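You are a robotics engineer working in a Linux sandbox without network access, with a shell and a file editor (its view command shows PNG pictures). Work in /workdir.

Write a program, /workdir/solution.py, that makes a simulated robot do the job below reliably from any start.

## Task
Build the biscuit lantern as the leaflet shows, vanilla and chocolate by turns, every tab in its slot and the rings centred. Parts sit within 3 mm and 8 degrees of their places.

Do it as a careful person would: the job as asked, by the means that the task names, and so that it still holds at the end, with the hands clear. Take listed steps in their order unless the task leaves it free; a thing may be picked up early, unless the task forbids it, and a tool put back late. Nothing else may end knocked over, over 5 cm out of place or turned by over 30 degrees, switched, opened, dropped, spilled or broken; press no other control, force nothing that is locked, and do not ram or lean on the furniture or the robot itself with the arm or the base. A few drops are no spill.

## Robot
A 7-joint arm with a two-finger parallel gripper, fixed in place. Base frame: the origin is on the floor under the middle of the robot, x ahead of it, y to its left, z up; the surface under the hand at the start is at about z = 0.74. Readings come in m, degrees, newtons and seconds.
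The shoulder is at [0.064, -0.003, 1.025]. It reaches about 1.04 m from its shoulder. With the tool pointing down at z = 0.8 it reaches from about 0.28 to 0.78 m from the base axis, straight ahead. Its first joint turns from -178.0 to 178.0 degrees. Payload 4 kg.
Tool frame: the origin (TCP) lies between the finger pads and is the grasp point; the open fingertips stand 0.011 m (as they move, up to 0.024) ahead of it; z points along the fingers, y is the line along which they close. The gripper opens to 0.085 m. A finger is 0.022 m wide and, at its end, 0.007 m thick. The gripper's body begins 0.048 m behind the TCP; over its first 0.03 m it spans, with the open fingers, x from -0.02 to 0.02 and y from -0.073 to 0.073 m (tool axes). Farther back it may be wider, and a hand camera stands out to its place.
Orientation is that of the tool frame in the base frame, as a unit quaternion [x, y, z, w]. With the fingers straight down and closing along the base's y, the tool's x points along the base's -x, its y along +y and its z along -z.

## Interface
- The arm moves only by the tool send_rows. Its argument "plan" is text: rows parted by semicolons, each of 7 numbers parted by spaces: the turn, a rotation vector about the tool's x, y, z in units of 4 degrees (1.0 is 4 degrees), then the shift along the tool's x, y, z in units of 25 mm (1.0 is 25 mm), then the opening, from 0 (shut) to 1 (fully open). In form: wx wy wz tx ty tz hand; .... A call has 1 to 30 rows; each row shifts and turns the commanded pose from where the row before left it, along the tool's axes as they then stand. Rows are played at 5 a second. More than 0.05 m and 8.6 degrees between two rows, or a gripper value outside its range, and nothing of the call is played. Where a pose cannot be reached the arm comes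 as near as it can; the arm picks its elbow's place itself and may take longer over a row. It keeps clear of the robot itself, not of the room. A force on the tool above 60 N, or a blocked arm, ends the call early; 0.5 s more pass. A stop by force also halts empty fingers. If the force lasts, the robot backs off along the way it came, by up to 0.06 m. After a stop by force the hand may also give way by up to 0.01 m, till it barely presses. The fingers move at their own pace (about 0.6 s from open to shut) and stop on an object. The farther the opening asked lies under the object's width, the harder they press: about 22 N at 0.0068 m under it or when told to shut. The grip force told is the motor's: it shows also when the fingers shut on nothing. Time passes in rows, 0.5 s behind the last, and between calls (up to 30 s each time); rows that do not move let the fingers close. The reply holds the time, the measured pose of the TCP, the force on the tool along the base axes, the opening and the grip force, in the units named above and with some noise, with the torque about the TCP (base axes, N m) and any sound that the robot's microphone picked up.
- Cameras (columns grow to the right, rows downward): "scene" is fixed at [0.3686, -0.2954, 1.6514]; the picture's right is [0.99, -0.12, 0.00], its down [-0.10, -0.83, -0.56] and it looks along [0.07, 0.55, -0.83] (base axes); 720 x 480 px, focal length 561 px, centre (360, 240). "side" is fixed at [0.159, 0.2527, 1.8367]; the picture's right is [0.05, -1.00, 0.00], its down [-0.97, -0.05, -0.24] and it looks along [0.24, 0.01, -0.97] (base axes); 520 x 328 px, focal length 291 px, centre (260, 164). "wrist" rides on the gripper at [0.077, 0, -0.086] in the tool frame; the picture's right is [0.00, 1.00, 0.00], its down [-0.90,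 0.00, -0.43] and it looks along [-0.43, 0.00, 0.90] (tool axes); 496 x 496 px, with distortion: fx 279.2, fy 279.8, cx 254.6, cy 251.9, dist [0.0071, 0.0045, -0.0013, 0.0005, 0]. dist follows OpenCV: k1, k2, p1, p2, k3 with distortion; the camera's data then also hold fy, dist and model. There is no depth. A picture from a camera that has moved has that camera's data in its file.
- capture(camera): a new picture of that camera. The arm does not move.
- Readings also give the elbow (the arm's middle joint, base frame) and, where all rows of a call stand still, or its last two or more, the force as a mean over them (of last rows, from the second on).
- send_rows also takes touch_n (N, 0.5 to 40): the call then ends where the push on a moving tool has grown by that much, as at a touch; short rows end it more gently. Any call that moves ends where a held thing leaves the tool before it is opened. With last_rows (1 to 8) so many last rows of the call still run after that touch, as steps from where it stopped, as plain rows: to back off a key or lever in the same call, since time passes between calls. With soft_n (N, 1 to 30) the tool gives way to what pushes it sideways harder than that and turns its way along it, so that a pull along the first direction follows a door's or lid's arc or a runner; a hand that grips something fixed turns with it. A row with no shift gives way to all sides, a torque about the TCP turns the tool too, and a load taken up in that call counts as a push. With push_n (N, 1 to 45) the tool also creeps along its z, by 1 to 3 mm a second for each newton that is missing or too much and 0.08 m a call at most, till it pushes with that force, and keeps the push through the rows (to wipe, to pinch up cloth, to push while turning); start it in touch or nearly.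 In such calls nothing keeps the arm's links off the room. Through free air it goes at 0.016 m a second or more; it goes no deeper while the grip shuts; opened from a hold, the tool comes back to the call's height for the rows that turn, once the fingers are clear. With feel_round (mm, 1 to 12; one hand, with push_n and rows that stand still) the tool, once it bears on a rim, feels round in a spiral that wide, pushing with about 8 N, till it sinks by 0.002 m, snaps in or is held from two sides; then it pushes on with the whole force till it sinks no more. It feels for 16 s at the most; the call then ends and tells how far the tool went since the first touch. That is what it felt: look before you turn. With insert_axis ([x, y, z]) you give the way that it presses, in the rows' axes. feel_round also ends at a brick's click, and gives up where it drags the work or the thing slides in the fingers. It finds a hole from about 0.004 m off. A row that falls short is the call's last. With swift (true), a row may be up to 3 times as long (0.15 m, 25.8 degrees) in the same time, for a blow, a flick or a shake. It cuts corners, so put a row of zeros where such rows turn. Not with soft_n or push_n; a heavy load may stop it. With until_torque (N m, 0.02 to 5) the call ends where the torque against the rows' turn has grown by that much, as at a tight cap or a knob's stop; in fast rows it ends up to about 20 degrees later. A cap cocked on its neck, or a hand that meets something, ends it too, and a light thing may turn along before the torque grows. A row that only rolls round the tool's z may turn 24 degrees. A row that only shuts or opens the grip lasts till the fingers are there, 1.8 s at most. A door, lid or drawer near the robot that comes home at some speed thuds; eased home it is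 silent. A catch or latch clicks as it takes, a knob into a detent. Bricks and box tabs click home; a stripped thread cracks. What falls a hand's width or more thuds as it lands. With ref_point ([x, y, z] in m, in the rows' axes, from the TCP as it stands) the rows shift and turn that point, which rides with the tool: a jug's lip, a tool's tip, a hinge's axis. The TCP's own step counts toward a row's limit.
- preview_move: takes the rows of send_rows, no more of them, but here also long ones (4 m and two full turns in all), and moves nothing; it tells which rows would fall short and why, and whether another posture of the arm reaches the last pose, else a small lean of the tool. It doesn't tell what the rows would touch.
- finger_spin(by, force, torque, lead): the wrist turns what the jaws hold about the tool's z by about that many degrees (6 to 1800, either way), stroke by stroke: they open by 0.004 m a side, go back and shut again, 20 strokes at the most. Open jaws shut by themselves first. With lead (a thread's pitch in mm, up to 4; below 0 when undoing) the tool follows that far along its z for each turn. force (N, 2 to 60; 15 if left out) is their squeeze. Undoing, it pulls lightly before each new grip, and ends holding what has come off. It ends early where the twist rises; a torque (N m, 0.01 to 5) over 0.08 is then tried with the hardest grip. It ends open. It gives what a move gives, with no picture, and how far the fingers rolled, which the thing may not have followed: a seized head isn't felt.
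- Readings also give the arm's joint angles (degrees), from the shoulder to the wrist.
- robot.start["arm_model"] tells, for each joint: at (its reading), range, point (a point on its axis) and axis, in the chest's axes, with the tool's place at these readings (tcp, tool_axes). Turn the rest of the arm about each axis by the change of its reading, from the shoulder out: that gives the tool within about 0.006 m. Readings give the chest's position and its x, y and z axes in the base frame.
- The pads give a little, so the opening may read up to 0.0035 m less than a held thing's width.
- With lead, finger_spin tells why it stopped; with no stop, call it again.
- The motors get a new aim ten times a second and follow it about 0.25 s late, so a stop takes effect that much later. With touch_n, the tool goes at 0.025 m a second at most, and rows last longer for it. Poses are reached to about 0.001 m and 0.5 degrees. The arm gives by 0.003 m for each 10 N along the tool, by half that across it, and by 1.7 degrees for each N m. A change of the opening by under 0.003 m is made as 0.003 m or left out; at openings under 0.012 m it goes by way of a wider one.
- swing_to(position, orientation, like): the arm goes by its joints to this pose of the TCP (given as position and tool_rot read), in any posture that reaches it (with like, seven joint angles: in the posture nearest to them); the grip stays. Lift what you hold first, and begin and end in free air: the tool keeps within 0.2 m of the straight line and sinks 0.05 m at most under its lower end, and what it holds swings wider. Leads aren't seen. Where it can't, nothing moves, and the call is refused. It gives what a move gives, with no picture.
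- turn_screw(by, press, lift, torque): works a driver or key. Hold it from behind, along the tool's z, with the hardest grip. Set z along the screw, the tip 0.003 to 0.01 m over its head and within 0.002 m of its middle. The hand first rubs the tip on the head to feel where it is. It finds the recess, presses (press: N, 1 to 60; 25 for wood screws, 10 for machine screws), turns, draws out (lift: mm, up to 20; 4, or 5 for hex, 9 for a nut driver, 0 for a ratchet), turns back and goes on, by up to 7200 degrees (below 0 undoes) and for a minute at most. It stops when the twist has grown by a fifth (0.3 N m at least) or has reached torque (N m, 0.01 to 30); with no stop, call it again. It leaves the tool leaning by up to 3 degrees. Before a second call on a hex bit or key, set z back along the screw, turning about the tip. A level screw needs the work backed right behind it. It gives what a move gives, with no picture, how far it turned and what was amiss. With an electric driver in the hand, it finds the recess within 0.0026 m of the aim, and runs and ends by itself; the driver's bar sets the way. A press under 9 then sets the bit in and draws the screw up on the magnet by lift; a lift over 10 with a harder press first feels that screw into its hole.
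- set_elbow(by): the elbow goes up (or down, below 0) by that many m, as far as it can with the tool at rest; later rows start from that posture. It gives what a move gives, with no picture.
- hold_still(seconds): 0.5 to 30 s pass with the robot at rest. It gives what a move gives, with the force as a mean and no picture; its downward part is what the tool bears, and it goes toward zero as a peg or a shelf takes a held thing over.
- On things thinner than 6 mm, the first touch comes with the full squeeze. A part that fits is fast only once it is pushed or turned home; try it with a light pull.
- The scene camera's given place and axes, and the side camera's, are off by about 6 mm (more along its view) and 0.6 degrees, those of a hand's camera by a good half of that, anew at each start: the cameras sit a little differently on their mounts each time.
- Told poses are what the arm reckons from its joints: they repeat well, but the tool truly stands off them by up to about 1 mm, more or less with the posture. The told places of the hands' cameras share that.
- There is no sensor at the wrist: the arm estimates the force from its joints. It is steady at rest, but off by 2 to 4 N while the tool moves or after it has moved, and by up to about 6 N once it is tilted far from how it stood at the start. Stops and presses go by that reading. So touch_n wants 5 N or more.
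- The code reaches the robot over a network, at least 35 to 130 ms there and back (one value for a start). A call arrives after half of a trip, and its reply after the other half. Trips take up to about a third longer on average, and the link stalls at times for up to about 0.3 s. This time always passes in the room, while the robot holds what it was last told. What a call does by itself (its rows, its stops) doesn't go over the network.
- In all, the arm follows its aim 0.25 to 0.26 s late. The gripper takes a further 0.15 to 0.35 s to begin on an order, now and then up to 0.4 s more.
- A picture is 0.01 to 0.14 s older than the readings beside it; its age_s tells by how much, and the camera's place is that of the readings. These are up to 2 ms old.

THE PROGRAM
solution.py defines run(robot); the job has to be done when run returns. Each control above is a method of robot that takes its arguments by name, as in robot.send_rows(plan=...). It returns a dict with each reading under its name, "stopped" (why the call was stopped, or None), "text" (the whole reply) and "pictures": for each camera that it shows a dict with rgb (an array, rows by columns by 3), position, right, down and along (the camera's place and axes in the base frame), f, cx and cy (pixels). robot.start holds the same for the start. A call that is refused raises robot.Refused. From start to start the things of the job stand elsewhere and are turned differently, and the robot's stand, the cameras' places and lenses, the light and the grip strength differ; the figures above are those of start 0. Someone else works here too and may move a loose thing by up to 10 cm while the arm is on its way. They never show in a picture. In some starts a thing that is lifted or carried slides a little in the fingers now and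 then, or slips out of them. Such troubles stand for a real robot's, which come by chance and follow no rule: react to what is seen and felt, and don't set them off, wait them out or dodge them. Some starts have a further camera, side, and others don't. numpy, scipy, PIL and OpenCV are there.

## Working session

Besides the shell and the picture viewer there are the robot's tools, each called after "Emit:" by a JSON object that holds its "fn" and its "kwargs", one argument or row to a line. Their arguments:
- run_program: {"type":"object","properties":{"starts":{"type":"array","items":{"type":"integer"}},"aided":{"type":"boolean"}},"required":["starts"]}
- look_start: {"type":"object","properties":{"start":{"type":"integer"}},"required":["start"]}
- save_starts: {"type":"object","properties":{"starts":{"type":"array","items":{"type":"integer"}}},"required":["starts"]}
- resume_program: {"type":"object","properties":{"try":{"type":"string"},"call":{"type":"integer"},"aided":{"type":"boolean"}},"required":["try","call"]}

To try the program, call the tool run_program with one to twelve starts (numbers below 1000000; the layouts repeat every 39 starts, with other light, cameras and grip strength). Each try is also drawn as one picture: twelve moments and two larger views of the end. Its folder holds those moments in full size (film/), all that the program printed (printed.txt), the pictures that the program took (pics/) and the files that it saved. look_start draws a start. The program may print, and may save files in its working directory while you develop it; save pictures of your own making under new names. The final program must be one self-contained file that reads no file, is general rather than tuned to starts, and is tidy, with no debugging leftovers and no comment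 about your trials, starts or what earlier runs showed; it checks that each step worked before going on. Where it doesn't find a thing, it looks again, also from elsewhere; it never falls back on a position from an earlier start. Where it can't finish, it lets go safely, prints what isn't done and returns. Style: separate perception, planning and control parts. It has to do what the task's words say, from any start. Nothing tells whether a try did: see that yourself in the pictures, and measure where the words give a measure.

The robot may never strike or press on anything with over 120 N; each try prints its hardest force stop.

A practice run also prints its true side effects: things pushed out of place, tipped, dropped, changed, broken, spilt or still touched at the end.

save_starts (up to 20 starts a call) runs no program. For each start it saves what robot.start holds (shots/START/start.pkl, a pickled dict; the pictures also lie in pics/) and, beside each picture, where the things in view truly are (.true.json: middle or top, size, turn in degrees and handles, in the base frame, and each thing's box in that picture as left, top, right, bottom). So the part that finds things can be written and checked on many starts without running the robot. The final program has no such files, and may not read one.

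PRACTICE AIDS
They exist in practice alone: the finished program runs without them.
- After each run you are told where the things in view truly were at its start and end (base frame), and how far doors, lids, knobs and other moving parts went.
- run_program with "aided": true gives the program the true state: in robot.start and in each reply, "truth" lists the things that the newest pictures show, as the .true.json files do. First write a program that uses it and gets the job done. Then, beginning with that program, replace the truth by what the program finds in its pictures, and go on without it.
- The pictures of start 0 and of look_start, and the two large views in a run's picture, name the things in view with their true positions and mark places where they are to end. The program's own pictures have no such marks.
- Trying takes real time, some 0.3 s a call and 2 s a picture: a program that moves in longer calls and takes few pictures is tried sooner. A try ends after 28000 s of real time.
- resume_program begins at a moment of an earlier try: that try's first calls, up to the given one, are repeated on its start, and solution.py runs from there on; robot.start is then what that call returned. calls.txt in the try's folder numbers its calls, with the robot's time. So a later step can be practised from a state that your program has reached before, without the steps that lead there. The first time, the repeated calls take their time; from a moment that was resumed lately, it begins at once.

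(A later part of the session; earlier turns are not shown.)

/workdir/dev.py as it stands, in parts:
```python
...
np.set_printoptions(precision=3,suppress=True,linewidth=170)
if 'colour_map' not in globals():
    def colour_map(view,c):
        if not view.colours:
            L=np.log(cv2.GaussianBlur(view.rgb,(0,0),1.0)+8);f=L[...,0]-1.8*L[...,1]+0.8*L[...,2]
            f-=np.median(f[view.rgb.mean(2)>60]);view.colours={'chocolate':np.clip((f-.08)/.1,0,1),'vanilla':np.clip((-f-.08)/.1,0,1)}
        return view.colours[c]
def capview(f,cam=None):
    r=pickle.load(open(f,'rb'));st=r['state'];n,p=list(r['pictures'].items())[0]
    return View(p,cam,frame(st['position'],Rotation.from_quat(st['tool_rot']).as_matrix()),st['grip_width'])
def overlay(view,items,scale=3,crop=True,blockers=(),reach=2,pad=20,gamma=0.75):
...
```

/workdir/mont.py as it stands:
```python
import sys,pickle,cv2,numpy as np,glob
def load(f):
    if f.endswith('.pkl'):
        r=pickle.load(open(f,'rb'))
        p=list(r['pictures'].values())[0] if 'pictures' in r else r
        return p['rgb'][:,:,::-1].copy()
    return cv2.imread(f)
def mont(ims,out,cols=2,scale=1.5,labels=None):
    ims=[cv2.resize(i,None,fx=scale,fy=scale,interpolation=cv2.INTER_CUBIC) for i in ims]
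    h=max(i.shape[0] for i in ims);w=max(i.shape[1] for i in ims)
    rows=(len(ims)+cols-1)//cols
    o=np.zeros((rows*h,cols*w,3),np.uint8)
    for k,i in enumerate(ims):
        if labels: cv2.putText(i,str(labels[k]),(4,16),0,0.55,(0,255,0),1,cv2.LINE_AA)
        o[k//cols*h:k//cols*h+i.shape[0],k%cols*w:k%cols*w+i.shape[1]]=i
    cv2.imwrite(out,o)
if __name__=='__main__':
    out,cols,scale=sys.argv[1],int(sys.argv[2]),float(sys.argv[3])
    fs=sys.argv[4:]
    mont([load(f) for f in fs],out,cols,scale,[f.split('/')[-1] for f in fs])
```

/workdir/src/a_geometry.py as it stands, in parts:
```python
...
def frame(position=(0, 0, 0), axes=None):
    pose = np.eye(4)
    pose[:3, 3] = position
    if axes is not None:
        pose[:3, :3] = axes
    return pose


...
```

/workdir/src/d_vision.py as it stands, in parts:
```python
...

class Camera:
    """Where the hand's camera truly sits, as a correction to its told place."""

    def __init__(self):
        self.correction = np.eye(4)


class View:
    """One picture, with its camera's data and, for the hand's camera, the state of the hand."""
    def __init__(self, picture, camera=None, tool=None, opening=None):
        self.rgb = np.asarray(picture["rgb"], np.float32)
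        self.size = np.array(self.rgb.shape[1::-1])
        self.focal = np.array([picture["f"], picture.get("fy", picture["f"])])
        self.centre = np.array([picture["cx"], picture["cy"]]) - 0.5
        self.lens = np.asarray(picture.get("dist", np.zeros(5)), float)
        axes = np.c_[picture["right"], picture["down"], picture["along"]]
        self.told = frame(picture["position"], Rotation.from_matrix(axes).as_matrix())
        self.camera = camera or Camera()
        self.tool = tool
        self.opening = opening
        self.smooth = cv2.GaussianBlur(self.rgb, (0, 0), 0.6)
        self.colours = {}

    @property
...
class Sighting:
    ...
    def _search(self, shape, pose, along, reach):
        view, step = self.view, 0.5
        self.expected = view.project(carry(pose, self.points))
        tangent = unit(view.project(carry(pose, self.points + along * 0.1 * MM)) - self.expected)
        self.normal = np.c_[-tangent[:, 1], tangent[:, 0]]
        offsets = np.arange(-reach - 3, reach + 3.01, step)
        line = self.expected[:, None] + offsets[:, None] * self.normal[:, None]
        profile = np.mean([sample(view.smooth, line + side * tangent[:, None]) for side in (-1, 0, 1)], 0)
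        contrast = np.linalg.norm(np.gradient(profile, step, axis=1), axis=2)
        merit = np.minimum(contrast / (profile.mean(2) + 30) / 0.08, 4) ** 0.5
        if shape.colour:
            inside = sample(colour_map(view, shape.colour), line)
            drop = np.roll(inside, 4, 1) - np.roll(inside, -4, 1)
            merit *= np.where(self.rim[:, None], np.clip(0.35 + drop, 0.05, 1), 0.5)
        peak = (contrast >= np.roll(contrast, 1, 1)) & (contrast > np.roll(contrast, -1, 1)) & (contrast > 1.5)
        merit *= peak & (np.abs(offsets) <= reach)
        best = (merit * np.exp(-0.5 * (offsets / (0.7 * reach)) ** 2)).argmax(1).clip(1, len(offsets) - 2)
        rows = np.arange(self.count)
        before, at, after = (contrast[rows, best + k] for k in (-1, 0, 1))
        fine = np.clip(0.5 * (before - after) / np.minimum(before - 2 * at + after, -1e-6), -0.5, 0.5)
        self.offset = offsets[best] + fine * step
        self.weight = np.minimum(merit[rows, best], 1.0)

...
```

Emit:
{"fn": "run_program", "kwargs": {
  "starts": [4,11,26,28,29,34]
}}

```text
start 4: the program ran to its end; ended at 34 s after 24 calls; force stops 0; side effects: none; picture: runs/010_start4/film.png
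truly, at the start (base frame, m): vanilla window biscuit middle [0.553, -0.083, 0.799], turned -89.0 degrees; chocolate leaf biscuit middle [0.418, -0.086, 0.775], turned -89.0 degrees; chocolate window biscuit middle [0.488, -0.085, 0.799], turned -89.0 degrees; vanilla leaf biscuit middle [0.358, -0.087, 0.775], turned -89.0 degrees; vanilla window biscuit middle [0.555, -0.168, 0.799], turned -89.0 degrees; chocolate leaf biscuit middle [0.42, -0.171, 0.775], turned -89.0 degrees; chocolate window biscuit middle [0.49, -0.17, 0.799], turned -89.0 degrees; vanilla leaf biscuit middle [0.36, -0.172, 0.775], turned -89.0 degrees; vanilla window biscuit middle [0.557, -0.253, 0.799], turned -89.0 degrees; chocolate leaf biscuit middle [0.422, -0.256, 0.775], turned -89.0 degrees; chocolate window biscuit middle [0.492, -0.255, 0.799], turned -89.0 degrees; vanilla leaf biscuit middle [0.362, -0.257, 0.775], turned -89.0 degrees; battery candle middle [0.315, -0.078, 0.774], turned -41.0 degrees; roof biscuit middle [0.367, 0.357, 0.757], turned -92.0 degrees; largest ring biscuit middle [0.537, 0.309, 0.755], turned -7.0 degrees; large ring biscuit middle [0.615, 0.43, 0.755], turned -175.0 degrees
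truly, at the end (base frame, m): vanilla window biscuit middle [0.553, -0.083, 0.799], turned -89.0 degrees; chocolate leaf biscuit middle [0.418, -0.086, 0.775], turned -89.0 degrees; chocolate window biscuit middle [0.488, -0.085, 0.799], turned -89.0 degrees; vanilla leaf biscuit middle [0.358, -0.087, 0.775], turned -89.0 degrees; vanilla window biscuit middle [0.555, -0.168, 0.799], turned -89.0 degrees; chocolate leaf biscuit middle [0.42, -0.171, 0.775], turned -89.0 degrees; chocolate window biscuit middle [0.49, -0.17, 0.799], turned -89.0 degrees; vanilla leaf biscuit middle [0.36, -0.172, 0.775], turned -89.0 degrees; vanilla window biscuit middle [0.557, -0.253, 0.799], turned -89.0 degrees; chocolate leaf biscuit middle [0.422, -0.256, 0.775], turned -89.0 degrees; chocolate window biscuit middle [0.492, -0.255, 0.799], turned -89.0 degrees; vanilla leaf biscuit middle [0.362, -0.257, 0.775], turned -89.0 degrees; battery candle middle [0.315, -0.078, 0.774], turned -41.0 degrees; roof biscuit middle [0.367, 0.357, 0.757], turned -92.0 degrees; largest ring biscuit middle [0.537, 0.309, 0.755], turned -7.0 degrees; large ring biscuit middle [0.615, 0.43, 0.755], turned -175.0 degrees
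7.9 [ 0.507  -0.0521  1.05  ] e [ 0.7 -0.3  0. ] [-0.22  0.13  0.23] F [-0.2, 0.0, 0.6] w 0.0851 0.1 None [-6 20  1 81  0 79  1]
11.3 [ 0.3962 -0.3426  1.02  ] e [-2.6  0.3 -1.5] [ 0.3  -0.2  -0.05] F [-0.2, 0.7, -0.7] w 0.0851 0.0 None [-28  26  28  81 -12  77 -49]
13.5 [ 0.5177 -0.1447  1.02  ] e [ 1.2  0.6 -0.7] [-0.09  0.07 -0.11] F [-1.2, -0.3, -0.2] w 0.0851 0.0 None [ -6  25  18  80  -8  76 -53]
15.6 [0.5335 0.0788 1.02  ] e [-0.5  0.2  0.4] [-0.31 -0.11  0.08] F [-1.0, -1.4, -1.0] w 0.0851 0.1 None [ 15  24   8  80  -3  76 -57]
17.7 [0.4461 0.2852 1.02  ] e [ 0.3 -0.   1.4] [0.05 0.22 0.  ] F [0.6, -2.0, -1.8] w 0.0851 0.1 None [ 35  25  -2  79   1  76 -61]
20.0 [0.267  0.4331 1.02  ] e [-0.2  0.  -0.1] [ 0.23 -0.11 -0.21] F [1.8, -1.2, -0.9] w 0.0851 0.0 None [ 56  25 -13  80   6  76 -65]
24.6 [0.267  0.4331 1.02  ] e [-1.   0.4 -1.2] [-0.47 -0.01  0.  ] F [0.9, 0.5, -1.2] w 0.0851 0.0 None [ 27  52 -88  78  52  97  48]
26.7 [0.4461 0.2852 1.02  ] e [ 0.2 -0.5 -0.2] [0.36 0.2  0.06] F [-1.6, -0.1, -0.8] w 0.0851 0.0 None [ -2  52 -90  78  53  97  48]
28.9 [0.5335 0.0788 1.02  ] e [-0.1  0.4  1. ] [ 0.17 -0.15  0.04] F [1.7, 0.8, -2.0] w 0.0851 0.0 None [-29  52 -90  78  53  97  48]
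31.0 [ 0.5177 -0.1447  1.02  ] e [-1.   0.   1.4] [-0.02 -0.16 -0.02] F [-1.7, 0.5, -0.7] w 0.0851 0.0 None [-56  53 -91  78  54  97  47]
33.2 [ 0.3962 -0.3426  1.02  ] e [-0.7 -0.2  1.6] [-0.15  0.06  0.11] F [0.4, 0.5, -1.1] w 0.0851 0.1 None [-84  53 -91  78  54  98  47]

start 11: the program ran to its end; ended at 34 s after 24 calls; force stops 0; side effects: none; picture: runs/010_start11/film.png
truly, at the start (base frame, m): vanilla window biscuit middle [0.496, 0.364, 0.799], turned -43.0 degrees; chocolate leaf biscuit middle [0.405, 0.265, 0.775], turned -43.0 degrees; chocolate window biscuit middle [0.452, 0.316, 0.799], turned -43.0 degrees; vanilla leaf biscuit middle [0.364, 0.221, 0.775], turned -43.0 degrees; vanilla window biscuit middle [0.559, 0.307, 0.799], turned -43.0 degrees; chocolate leaf biscuit middle [0.468, 0.207, 0.775], turned -43.0 degrees; chocolate window biscuit middle [0.515, 0.259, 0.799], turned -43.0 degrees; vanilla leaf biscuit middle [0.427, 0.163, 0.775], turned -43.0 degrees; vanilla window biscuit middle [0.621, 0.249, 0.799], turned -43.0 degrees; chocolate leaf biscuit middle [0.53, 0.15, 0.775], turned -43.0 degrees; chocolate window biscuit middle [0.577, 0.201, 0.799], turned -43.0 degrees; vanilla leaf biscuit middle [0.49, 0.106, 0.775], turned -43.0 degrees; battery candle middle [0.273, 0.226, 0.769], turned 121.0 degrees; roof biscuit middle [0.067, 0.52, 0.757], turned -43.0 degrees; largest ring biscuit middle [0.207, 0.617, 0.755], turned 92.0 degrees; large ring biscuit middle [0.134, 0.797, 0.755], turned 50.0 degrees
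truly, at the end (base frame, m): vanilla window biscuit middle [0.496, 0.364, 0.799], turned -43.0 degrees; chocolate leaf biscuit middle [0.405, 0.265, 0.775], turned -43.0 degrees; chocolate window biscuit middle [0.452, 0.316, 0.799], turned -43.0 degrees; vanilla leaf biscuit middle [0.364, 0.221, 0.775], turned -43.0 degrees; vanilla window biscuit middle [0.559, 0.307, 0.799], turned -43.0 degrees; chocolate leaf biscuit middle [0.468, 0.207, 0.775], turned -43.0 degrees; chocolate window biscuit middle [0.515, 0.259, 0.799], turned -43.0 degrees; vanilla leaf biscuit middle [0.427, 0.163, 0.775], turned -43.0 degrees; vanilla window biscuit middle [0.621, 0.249, 0.799], turned -43.0 degrees; chocolate leaf biscuit middle [0.53, 0.15, 0.775], turned -43.0 degrees; chocolate window biscuit middle [0.577, 0.201, 0.799], turned -43.0 degrees; vanilla leaf biscuit middle [0.49, 0.106, 0.775], turned -43.0 degrees; battery candle middle [0.273, 0.226, 0.769], turned 121.0 degrees; roof biscuit middle [0.067, 0.52, 0.757], turned -43.0 degrees; largest ring biscuit middle [0.207, 0.617, 0.755], turned 92.0 degrees; large ring biscuit middle [0.134, 0.797, 0.755], turned 50.0 degrees
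8.1 [0.5015 0.0872 1.05  ] e [ 0.2 -0.5 -0.3] [-0.13  0.1   0.07] F [-0.6, -1.3, -2.5] w 0.0851 0.0 None [11 20  0 82  0 79  0]
10.7 [0.5398 0.0129 1.02  ] e [-0.4  0.4  0.1] [ 0.1  -0.06 -0.2 ] F [-0.2, -1.9, 0.9] w 0.0851 0.0 None [ 11  25  15  80  -6  76 -54]
13.0 [0.4776 0.2366 1.02  ] e [-0.8  0.4 -0.4] [ 0.08 -0.14 -0.03] F [0.2, -1.5, -1.1] w 0.0851 0.0 None [ 32  24   4  80  -2  75 -58]
15.2 [0.3247 0.4004 1.02  ] e [-0.5 -0.2  0.3] [-0.23 -0.11  0.14] F [0.5, -1.6, 0.4] w 0.0851 0.1 None [ 53  25  -6  80   3  76 -62]
17.5 [0.114 0.477 1.02 ] e [0.6 0.  0.7] [-0.18  0.31  0.  ] F [1.7, -2.1, 0.4] w 0.0851 0.0 None [ 73  26 -16  79   7  76 -66]
19.6 [-0.1162  0.4465  1.02  ] e [ 0.   0.  -0.4] [ 0.36 -0.21  0.16] F [-0.8, -1.8, 0.9] w 0.0851 0.0 None [ 92  28 -31  79  15  77 -72]
24.4 [-0.1162  0.4465  1.02  ] e [-0.4  0.5  0.5] [-0.27  0.18 -0.11] F [0.9, -1.6, -0.8] w 0.0851 0.0 None [ 76  41 -69  78  38  86  59]
26.7 [0.114 0.477 1.02 ] e [ 0.2 -0.6 -1. ] [-0.11  0.12 -0.19] F [0.8, -1.8, 0.6] w 0.0851 0.1 None [ 48  40 -67  78  36  85  60]
29.0 [0.3247 0.4004 1.02  ] e [0.1 0.9 0.4] [-0.19  0.18  0.11] F [-0.7, -2.1, -1.0] w 0.0851 0.1 None [ 23  38 -63  78  33  84  63]
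31.2 [0.4776 0.2366 1.02  ] e [-0.   0.2 -0.1] [ 0.4  -0.23 -0.21] F [0.1, -1.8, -0.2] w 0.0851 0.1 None [ -4  36 -59  79  30  82  65]
33.5 [0.5398 0.0129 1.02  ] e [1.2 0.1 0.7] [-0.33  0.32  0.24] F [1.3, -2.0, -0.2] w 0.0851 0.1 None [-29  34 -54  78  28  82  67]

start 26: the program ran to its end; ended at 33 s after 24 calls; force stops 0; side effects: none; picture: runs/010_start26/film.png
truly, at the start (base frame, m): vanilla window biscuit middle [0.543, 0.33, 0.799], turned -47.0 degrees; chocolate leaf biscuit middle [0.444, 0.239, 0.775], turned -47.0 degrees; chocolate window biscuit middle [0.495, 0.286, 0.799], turned -47.0 degrees; vanilla leaf biscuit middle [0.4, 0.198, 0.775], turned -47.0 degrees; vanilla window biscuit middle [0.601, 0.268, 0.799], turned -47.0 degrees; chocolate leaf biscuit middle [0.502, 0.176, 0.775], turned -47.0 degrees; chocolate window biscuit middle [0.553, 0.224, 0.799], turned -47.0 degrees; vanilla leaf biscuit middle [0.458, 0.136, 0.775], turned -47.0 degrees; vanilla window biscuit middle [0.658, 0.206, 0.799], turned -47.0 degrees; chocolate leaf biscuit middle [0.559, 0.114, 0.775], turned -47.0 degrees; chocolate window biscuit middle [0.611, 0.161, 0.799], turned -47.0 degrees; vanilla leaf biscuit middle [0.515, 0.073, 0.775], turned -47.0 degrees; battery candle middle [0.418, 0.108, 0.774], turned -121.0 degrees; roof biscuit middle [0.088, 0.476, 0.757], turned -44.0 degrees; largest ring biscuit middle [0.249, 0.557, 0.755], turned 89.0 degrees; large ring biscuit middle [0.133, 0.733, 0.755], turned 102.0 degrees
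truly, at the end (base frame, m): vanilla window biscuit middle [0.543, 0.33, 0.799], turned -47.0 degrees; chocolate leaf biscuit middle [0.444, 0.239, 0.775], turned -47.0 degrees; chocolate window biscuit middle [0.495, 0.286, 0.799], turned -47.0 degrees; vanilla leaf biscuit middle [0.4, 0.198, 0.775], turned -47.0 degrees; vanilla window biscuit middle [0.601, 0.268, 0.799], turned -47.0 degrees; chocolate leaf biscuit middle [0.502, 0.176, 0.775], turned -47.0 degrees; chocolate window biscuit middle [0.553, 0.224, 0.799], turned -47.0 degrees; vanilla leaf biscuit middle [0.458, 0.136, 0.775], turned -47.0 degrees; vanilla window biscuit middle [0.658, 0.206, 0.799], turned -47.0 degrees; chocolate leaf biscuit middle [0.559, 0.114, 0.775], turned -47.0 degrees; chocolate window biscuit middle [0.611, 0.161, 0.799], turned -47.0 degrees; vanilla leaf biscuit middle [0.515, 0.073, 0.775], turned -47.0 degrees; battery candle middle [0.418, 0.108, 0.774], turned -121.0 degrees; roof biscuit middle [0.088, 0.476, 0.757], turned -44.0 degrees; largest ring biscuit middle [0.249, 0.557, 0.755], turned 89.0 degrees; large ring biscuit middle [0.133, 0.733, 0.755], turned 102.0 degrees
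5.6 [0.1088 0.4473 1.05  ] e [-0.2  0.1 -0.4] [0.09 0.24 0.06] F [-0.8, 0.8, -3.0] w 0.0852 0.0 None [84 20  0 82  0 78  0]
10.2 [ 0.5397 -0.0178  1.02  ] e [ 0.1 -1.   3. ] [-0.14 -0.45  0.02] F [-1.6, 1.3, -0.1] w 0.0852 0.0 None [ 25  28  44  81 -19  78 -43]
12.6 [0.4919 0.2095 1.02  ] e [0.1 0.9 0.3] [-0.04  0.25 -0.06] F [-0.9, 0.8, 0.4] w 0.0852 0.0 None [ 47  27  34  80 -15  78 -47]
14.8 [0.3497 0.3827 1.02  ] e [-0.2 -0.1  0.4] [-0.02 -0.34 -0.21] F [-0.3, -0.5, -1.1] w 0.0852 0.1 None [ 69  25  26  81 -11  76 -51]
16.8 [0.1444 0.4725 1.02  ] e [-1.1 -1.7  1. ] [0.07 0.25 0.27] F [-0.3, -0.6, -0.5] w 0.0852 0.1 None [ 90  24  15  80  -7  76 -54]
18.9 [-0.0873  0.4568  1.02  ] e [-0.1  0.5  0. ] [ 0.09 -0.21 -0.08] F [-0.7, 1.6, -0.5] w 0.0852 0.0 None [ 94  27 -23  79  10  76 -69]
23.2 [-0.0873  0.4568  1.02  ] e [-0.2  0.2  0.4] [0.08 0.24 0.18] F [-0.5, 0.4, 0.3] w 0.0852 0.1 None [ 70  56 -96  78  58 101  45]
25.4 [0.1444 0.4725 1.02  ] e [ 0.2 -0.   1.3] [ 0.1  -0.12  0.26] F [-0.7, 0.0, -0.1] w 0.0852 0.1 None [ 42  55 -94  78  56 100  46]
28.2 [0.3497 0.3827 1.02  ] e [-0.8 -1.7  1.1] [-0.29 -0.14 -0.32] F [-1.9, 0.4, -1.2] w 0.0852 0.0 None [ 15  55 -94  78  57 101  45]
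31.0 [0.4919 0.2095 1.02  ] e [-0.1  0.9 -1.2] [ 0.1  -0.06 -0.14] F [-2.5, 0.0, 0.5] w 0.0852 0.1 None [-12  56 -96  78  58 101  44]
33.1 [ 0.5397 -0.0178  1.02  ] e [ 1.  -0.2  0.5] [0.08 0.08 0.02] F [-2.4, -0.6, -1.0] w 0.0852 0.0 None [-40  55 -94  78  56 100  46]

start 28: the program ran to its end; ended at 31 s after 24 calls; force stops 0; side effects: none; picture: runs/010_start28/film.png
truly, at the start (base frame, m): vanilla window biscuit middle [0.52, -0.256, 0.799], turned -93.0 degrees; chocolate leaf biscuit middle [0.385, -0.249, 0.775], turned -93.0 degrees; chocolate window biscuit middle [0.455, -0.253, 0.799], turned -93.0 degrees; vanilla leaf biscuit middle [0.325, -0.246, 0.775], turned -93.0 degrees; vanilla window biscuit middle [0.516, -0.341, 0.799], turned -93.0 degrees; chocolate leaf biscuit middle [0.381, -0.334, 0.775], turned -93.0 degrees; chocolate window biscuit middle [0.451, -0.337, 0.799], turned -93.0 degrees; vanilla leaf biscuit middle [0.322, -0.331, 0.775], turned -93.0 degrees; vanilla window biscuit middle [0.512, -0.425, 0.799], turned -93.0 degrees; chocolate leaf biscuit middle [0.377, -0.419, 0.775], turned -93.0 degrees; chocolate window biscuit middle [0.447, -0.422, 0.799], turned -93.0 degrees; vanilla leaf biscuit middle [0.318, -0.416, 0.775], turned -93.0 degrees; battery candle middle [0.386, -0.49, 0.769], turned -76.0 degrees; roof biscuit middle [0.285, 0.203, 0.757], turned -67.0 degrees; largest ring biscuit middle [0.504, 0.168, 0.755], turned -159.0 degrees; large ring biscuit middle [0.525, 0.296, 0.755], turned -71.0 degrees
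truly, at the end (base frame, m): vanilla window biscuit middle [0.52, -0.256, 0.799], turned -93.0 degrees; chocolate leaf biscuit middle [0.385, -0.249, 0.775], turned -93.0 degrees; chocolate window biscuit middle [0.455, -0.253, 0.799], turned -93.0 degrees; vanilla leaf biscuit middle [0.325, -0.246, 0.775], turned -93.0 degrees; vanilla window biscuit middle [0.516, -0.341, 0.799], turned -93.0 degrees; chocolate leaf biscuit middle [0.381, -0.334, 0.775], turned -93.0 degrees; chocolate window biscuit middle [0.451, -0.337, 0.799], turned -93.0 degrees; vanilla leaf biscuit middle [0.322, -0.331, 0.775], turned -93.0 degrees; vanilla window biscuit middle [0.512, -0.425, 0.799], turned -93.0 degrees; chocolate leaf biscuit middle [0.377, -0.419, 0.775], turned -93.0 degrees; chocolate window biscuit middle [0.447, -0.422, 0.799], turned -93.0 degrees; vanilla leaf biscuit middle [0.318, -0.416, 0.775], turned -93.0 degrees; battery candle middle [0.386, -0.49, 0.769], turned -76.0 degrees; roof biscuit middle [0.285, 0.203, 0.757], turned -67.0 degrees; largest ring biscuit middle [0.504, 0.168, 0.755], turned -159.0 degrees; large ring biscuit middle [0.525, 0.296, 0.755], turned -71.0 degrees
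7.7 [ 0.4487 -0.2268  1.05  ] e [-0.2 -0.1 -0.1] [0.03 0.11 0.1 ] F [-1.4, -0.8, -0.5] w 0.085 0.2 None [-30  20   0  82   0  79   0]
10.7 [ 0.3139 -0.4074  1.02  ] e [-0.5  0.2  0.4] [ 0.16 -0.04  0.07] F [0.8, -1.7, 0.2] w 0.085 0.1 None [-44  25  23  80 -10  77 -51]
12.9 [ 0.4754 -0.2405  1.02  ] e [ 1.   0.1 -0.7] [-0.41 -0.08 -0.42] F [1.4, -1.4, 1.1] w 0.085 0.1 None [-21  25  14  80  -6  76 -56]
14.8 [ 0.5393 -0.0257  1.02  ] e [-0.8  0.2  1.1] [0.08 0.35 0.3 ] F [-0.1, -1.5, -0.2] w 0.085 0.0 None [ -2  25   2  79  -1  76 -59]
17.0 [0.4987 0.1947 1.02  ] e [ 0.2  0.3 -0.7] [ 0.07 -0.14  0.07] F [-0.4, -0.8, -0.7] w 0.085 0.0 None [ 19  25  -7  80   3  75 -63]
19.0 [0.356  0.3779 1.02  ] e [-0.4  0.  -0.4] [ 0.08 -0.47  0.04] F [0.0, -0.7, -0.5] w 0.085 0.0 None [ 41  26 -17  80   8  76 -66]
23.1 [0.356  0.3779 1.02  ] e [-0.3  0.3  0.1] [-0.07 -0.22  0.04] F [-0.2, -1.9, 0.4] w 0.085 0.0 None [ 14  54 -93  78  56  99  46]
25.2 [0.4987 0.1947 1.02  ] e [-0.2 -0.1  0. ] [-0.07  0.32  0.15] F [-0.2, -0.7, 0.6] w 0.085 0.0 None [-14  55 -94  78  56 100  46]
27.2 [ 0.5393 -0.0257  1.02  ] e [-1.1 -0.4  0.4] [-0.16  0.    0.07] F [0.5, 0.0, 0.1] w 0.085 0.0 None [-41  56 -95  78  57 101  45]
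29.2 [ 0.4754 -0.2405  1.02  ] e [-0.6  0.2  0.1] [-0.04 -0.16 -0.03] F [0.7, -1.0, 0.5] w 0.085 0.1 None [-68  57 -96  78  58 102  44]
31.4 [ 0.3139 -0.4074  1.02  ] e [ 0.   1.  -0.3] [ 0.25 -0.05 -0.14] F [-1.1, -1.7, -0.3] w 0.085 0.0 None [-96  55 -94  78  56 100  45]

start 29: the program ran to its end; ended at 32 s after 24 calls; force stops 0; side effects: none; picture: runs/010_start29/film.png
truly, at the start (base frame, m): vanilla window biscuit middle [0.697, 0.265, 0.799], turned -45.0 degrees; chocolate leaf biscuit middle [0.601, 0.17, 0.775], turned -45.0 degrees; chocolate window biscuit middle [0.651, 0.219, 0.799], turned -45.0 degrees; vanilla leaf biscuit middle [0.559, 0.127, 0.775], turned -45.0 degrees; vanilla window biscuit middle [0.757, 0.205, 0.799], turned -45.0 degrees; chocolate leaf biscuit middle [0.661, 0.11, 0.775], turned -45.0 degrees; chocolate window biscuit middle [0.711, 0.159, 0.799], turned -45.0 degrees; vanilla leaf biscuit middle [0.619, 0.067, 0.775], turned -45.0 degrees; vanilla window biscuit middle [0.817, 0.145, 0.799], turned -45.0 degrees; chocolate leaf biscuit middle [0.721, 0.049, 0.775], turned -45.0 degrees; chocolate window biscuit middle [0.771, 0.099, 0.799], turned -45.0 degrees; vanilla leaf biscuit middle [0.679, 0.007, 0.775], turned -45.0 degrees; battery candle middle [0.621, -0.061, 0.774], turned 84.0 degrees; roof biscuit middle [0.247, 0.384, 0.757], turned -7.0 degrees; largest ring biscuit middle [0.411, 0.561, 0.755], turned 22.0 degrees; large ring biscuit middle [0.308, 0.634, 0.755], turned -96.0 degrees
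truly, at the end (base frame, m): vanilla window biscuit middle [0.697, 0.265, 0.799], turned -45.0 degrees; chocolate leaf biscuit middle [0.601, 0.17, 0.775], turned -45.0 degrees; chocolate window biscuit middle [0.651, 0.219, 0.799], turned -45.0 degrees; vanilla leaf biscuit middle [0.559, 0.127, 0.775], turned -45.0 degrees; vanilla window biscuit middle [0.757, 0.205, 0.799], turned -45.0 degrees; chocolate leaf biscuit middle [0.661, 0.11, 0.775], turned -45.0 degrees; chocolate window biscuit middle [0.711, 0.159, 0.799], turned -45.0 degrees; vanilla leaf biscuit middle [0.619, 0.067, 0.775], turned -45.0 degrees; vanilla window biscuit middle [0.817, 0.145, 0.799], turned -45.0 degrees; chocolate leaf biscuit middle [0.721, 0.049, 0.775], turned -45.0 degrees; chocolate window biscuit middle [0.771, 0.099, 0.799], turned -45.0 degrees; vanilla leaf biscuit middle [0.679, 0.007, 0.775], turned -45.0 degrees; battery candle middle [0.621, -0.061, 0.774], turned 84.0 degrees; roof biscuit middle [0.247, 0.384, 0.757], turned -7.0 degrees; largest ring biscuit middle [0.411, 0.561, 0.755], turned 22.0 degrees; large ring biscuit middle [0.308, 0.634, 0.755], turned -96.0 degrees
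8.1 [0.5032 0.0778 1.05  ] e [-0.4 -0.1 -0.2] [-0.12  0.1   0.26] F [0.5, 1.3, 1.4] w 0.0851 0.1 None [10 20  0 82  0 79  0]
11.3 [ 0.5144 -0.1546  1.02  ] e [-1.1 -0.  -0.1] [ 0.34 -0.13 -0.18] F [1.6, 1.7, 2.4] w 0.0851 0.1 None [ -4  25  23  80 -10  76 -51]
13.5 [0.5338 0.0769 1.02  ] e [ 1.   0.1 -1.2] [-0.26 -0.01 -0.14] F [0.5, -0.2, 1.1] w 0.0851 0.0 None [ 17  25  12  80  -5  76 -56]
15.5 [0.4473 0.2836 1.02  ] e [-0.5  0.2  0.1] [-0.11  0.02 -0.23] F [0.2, 0.1, 1.7] w 0.0851 0.1 None [ 37  25   2  80  -1  76 -60]
17.7 [0.2763 0.4285 1.02  ] e [-1.2 -0.5  0.5] [0.   0.   0.22] F [-0.1, 0.5, 1.8] w 0.0851 0.2 None [ 58  25  -8  80   4  76 -63]
19.7 [0.0498 0.4799 1.02  ] e [ 0.3 -1.   0.8] [ 0.11  0.03 -0.  ] F [0.1, -0.1, 2.2] w 0.0851 0.0 None [ 79  26 -19  79   8  76 -67]
23.9 [0.0498 0.4799 1.02  ] e [-1.2 -0.4 -0.8] [-0.46  0.34 -0.3 ] F [0.8, 1.3, 3.1] w 0.0851 0.0 None [ 53  54 -91  78  54  98  47]
25.9 [0.2763 0.4285 1.02  ] e [0.1 0.  0.5] [ 0.22 -0.05  0.07] F [0.7, 0.8, 1.2] w 0.0851 0.0 None [ 25  54 -93  78  56  99  46]
28.0 [0.4473 0.2836 1.02  ] e [-0.3 -0.7  1.1] [-0.   -0.51  0.04] F [1.5, 1.0, 0.0] w 0.0851 0.1 None [ -2  55 -94  78  57 100  45]
30.1 [0.5338 0.0769 1.02  ] e [-0.2 -0.4  0. ] [ 0.3   0.35 -0.21] F [0.7, 1.1, 1.5] w 0.0851 0.0 None [-28  56 -95  78  57 101  45]
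32.3 [ 0.5144 -0.1546  1.02  ] e [0.3 0.9 1.3] [-0.41 -0.01 -0.02] F [-0.9, 1.4, 1.9] w 0.0851 0.1 None [-56  56 -96  78  58 101  44]

start 34: the program ran to its end; ended at 32 s after 24 calls; force stops 0; side effects: none; picture: runs/010_start34/film.png
truly, at the start (base frame, m): vanilla window biscuit middle [0.661, 0.301, 0.799], turned -45.0 degrees; chocolate leaf biscuit middle [0.566, 0.205, 0.775], turned -45.0 degrees; chocolate window biscuit middle [0.615, 0.255, 0.799], turned -45.0 degrees; vanilla leaf biscuit middle [0.523, 0.163, 0.775], turned -45.0 degrees; vanilla window biscuit middle [0.721, 0.24, 0.799], turned -45.0 degrees; chocolate leaf biscuit middle [0.626, 0.145, 0.775], turned -45.0 degrees; chocolate window biscuit middle [0.675, 0.194, 0.799], turned -45.0 degrees; vanilla leaf biscuit middle [0.583, 0.103, 0.775], turned -45.0 degrees; vanilla window biscuit middle [0.781, 0.18, 0.799], turned -45.0 degrees; chocolate leaf biscuit middle [0.686, 0.085, 0.775], turned -45.0 degrees; chocolate window biscuit middle [0.735, 0.134, 0.799], turned -45.0 degrees; vanilla leaf biscuit middle [0.643, 0.042, 0.775], turned -45.0 degrees; battery candle middle [0.405, 0.142, 0.769], turned -69.0 degrees; roof biscuit middle [0.158, 0.437, 0.757], turned -66.0 degrees; largest ring biscuit middle [0.391, 0.534, 0.755], turned -153.0 degrees; large ring biscuit middle [0.282, 0.667, 0.755], turned 52.0 degrees
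truly, at the end (base frame, m): vanilla window biscuit middle [0.661, 0.301, 0.799], turned -45.0 degrees; chocolate leaf biscuit middle [0.566, 0.205, 0.775], turned -45.0 degrees; chocolate window biscuit middle [0.615, 0.255, 0.799], turned -45.0 degrees; vanilla leaf biscuit middle [0.523, 0.163, 0.775], turned -45.0 degrees; vanilla window biscuit middle [0.721, 0.24, 0.799], turned -45.0 degrees; chocolate leaf biscuit middle [0.626, 0.145, 0.775], turned -45.0 degrees; chocolate window biscuit middle [0.675, 0.194, 0.799], turned -45.0 degrees; vanilla leaf biscuit middle [0.583, 0.103, 0.775], turned -45.0 degrees; vanilla window biscuit middle [0.781, 0.18, 0.799], turned -45.0 degrees; chocolate leaf biscuit middle [0.686, 0.085, 0.775], turned -45.0 degrees; chocolate window biscuit middle [0.735, 0.134, 0.799], turned -45.0 degrees; vanilla leaf biscuit middle [0.643, 0.042, 0.775], turned -45.0 degrees; battery candle middle [0.405, 0.142, 0.769], turned -69.0 degrees; roof biscuit middle [0.158, 0.437, 0.757], turned -66.0 degrees; largest ring biscuit middle [0.391, 0.534, 0.755], turned -153.0 degrees; large ring biscuit middle [0.282, 0.667, 0.755], turned 52.0 degrees
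6.0 [0.1849 0.4323 1.05  ] e [-0.1 -0.3  0.3] [-0.07  0.09  0.27] F [-1.1, -0.8, -0.7] w 0.0851 0.1 None [73 20 -1 82  0 79  0]
10.4 [ 0.5337 -0.0772  1.02  ] e [-2.4 -1.9 -0.6] [ 0.13  0.19 -0.22] F [-0.8, -0.3, -0.8] w 0.0851 0.1 None [ 16  28  42  81 -19  78 -43]
12.6 [0.5146 0.1542 1.02  ] e [ 0.3  0.5 -0.4] [-0.23 -0.28 -0.11] F [-0.6, -0.4, 0.4] w 0.0851 0.0 None [ 40  26  33  81 -14  77 -48]
14.7 [0.395  0.3438 1.02  ] e [ 0.  -0.7 -0.2] [0.24 0.09 0.12] F [-1.0, 0.2, -0.3] w 0.0851 0.0 None [ 61  25  24  81 -10  76 -51]
16.9 [0.2024 0.4584 1.02  ] e [ 0.6  0.9 -0.6] [-0.35  0.08  0.12] F [0.2, -1.0, 0.4] w 0.0851 0.1 None [ 82  25  14  80  -6  76 -54]
18.8 [-0.0295  0.4716  1.02  ] e [-0.1  0.7 -0.4] [ 0.2  -0.54 -0.25] F [-0.7, -0.4, -1.0] w 0.0851 0.1 None [ 95  25  -9  80   4  76 -64]
23.2 [-0.0295  0.4716  1.02  ] e [-0.2 -0.7 -0.5] [-0.36  0.2  -0.07] F [0.1, 0.0, -1.1] w 0.0851 0.0 None [ 63  50 -85  78  49  94  50]
25.3 [0.2024 0.4584 1.02  ] e [ 0.6 -0.5 -0.8] [-0.23  0.03 -0.23] F [-1.2, 0.1, 0.2] w 0.0851 0.1 None [ 35  50 -85  78  50  94  50]
27.5 [0.395  0.3438 1.02  ] e [-0.4  0.7  0. ] [0.3  0.13 0.1 ] F [-0.8, 0.2, -0.4] w 0.0851 0.0 None [  8  50 -85  78  50  94  50]
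29.4 [0.5146 0.1542 1.02  ] e [-0.1 -0.2  0.2] [ 0.03 -0.16  0.22] F [-1.3, 0.4, -1.5] w 0.0851 0.1 None [-19  49 -84  78  49  94  51]
31.4 [ 0.5337 -0.0772  1.02  ] e [-1.  -0.1 -0.2] [ 0.16 -0.01 -0.15] F [-0.4, 0.7, 0.0] w 0.0851 0.0 None [-48  49 -84  78  49  93  51]
```

```bash
cd /workdir; python3 mont.py v/a.png 4 0.72 runs/010_start28/cap_0{01,03,05,09}.pkl runs/010_start26/cap_0{01,03,05,09}.pkl runs/010_start29/cap_0{01,03,05,09}.pkl
```

```text
(no output)
```

View /workdir/v/a.png

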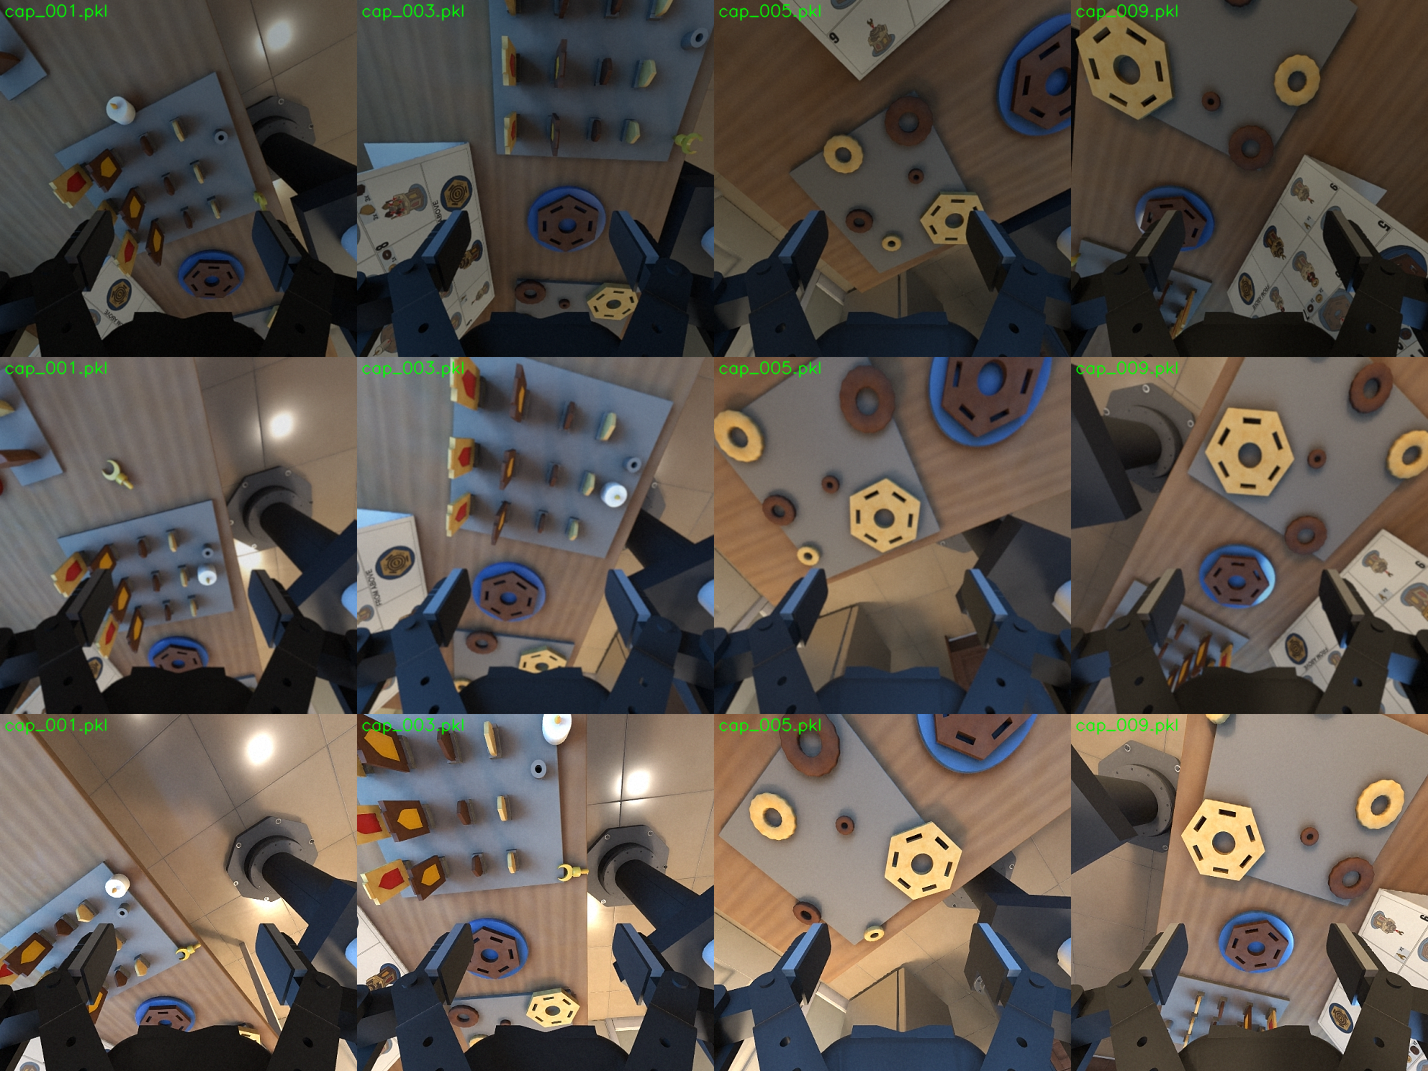

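```bash
cd /workdir; python3 - <<'EOF'
s=open('src/d_vision.py').read()
s=s.replace('''        self.smooth = cv2.GaussianBlur(self.rgb, (0, 0), 0.6)
        self.colours = {}
''','''        self.smooth = cv2.GaussianBlur(self.rgb, (0, 0), 0.6)
        self.colours = colour_maps(self.rgb)
''')
s=s.replace("colour_map(view, shape.colour)","view.colours[shape.colour]")
s=s.replace('''class Camera:''','''def ramp(values, low, high):
    return np.clip((values - low) / (high - low), 0, 1)


def colour_maps(rgb):
    """How much each pixel looks like each colour of the kit, from 0 to 1, whatever the light and the colour cast."""
    red, green, blue = np.moveaxis(np.log(cv2.GaussianBlur(rgb, (0, 0), 1.0) + 8), -1, 0)
    light = (red + green + blue) / 3
    lit = light > np.percentile(light, 40)
    flavour, warmth, light = (m - np.median(m[lit]) for m in (red - 1.8 * green + 0.8 * blue, red - blue, light))
    warm = ramp(warmth, -0.45, -0.25)
    vanilla = ramp(-flavour, 0.07, 0.17) * warm
    return {"chocolate": ramp(flavour, 0.09, 0.2) * ramp(flavour, 0.9, 0.65),
            "vanilla": vanilla,
            "gold": ramp(-flavour, 0.15, 0.35) * warm,
            "red": ramp(flavour, 0.45, 0.7),
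            "blue": ramp(-warmth, 0.6, 1.0),
            "white": ramp(light, 0.1, 0.35) * (1 - vanilla) * ramp(warmth, 0.3, 0.1)}


class Camera:''')
open('src/d_vision.py','w').write(s)
s=open('dev.py').read()
a=s.index("if 'colour_map' not in");b=s.index("def capview")
s=s[:a]+s[b:]
s=s.replace("return View(p,cam,frame(st['position'],Rotation.from_quat(st['tool_rot']).as_matrix()),st['grip_width'])","""if n!='wrist': return View(p)
    return View(p,cam,frame(st['position'],Rotation.from_quat(st['tool_rot']).as_matrix()),st['grip_width'])""")
s+='''
def falsecol(v):
    c=v.colours;o=np.zeros(v.rgb.shape,np.float32)+v.rgb.mean(2,keepdims=True)*0.25
    for k,col in (('white',(255,255,255)),('blue',(255,80,0)),('chocolate',(255,0,255)),('vanilla',(0,255,0)),('gold',(0,220,255)),('red',(0,0,255))):
        o=o*(1-c[k][...,None])+c[k][...,None]*np.array(col)
    return o.astype(np.uint8)
'''
open('dev.py','w').write(s)
EOF
python3 - <<'EOF'
from dev import *
ims=[falsecol(capview('runs/010_start%d/cap_%03d.pkl'%(s,i))) for s in (28,26,29) for i in (1,3,5,9)]
mont(ims,'v/a.png',4,0.72)
EOF
```

```text
(no output)
```

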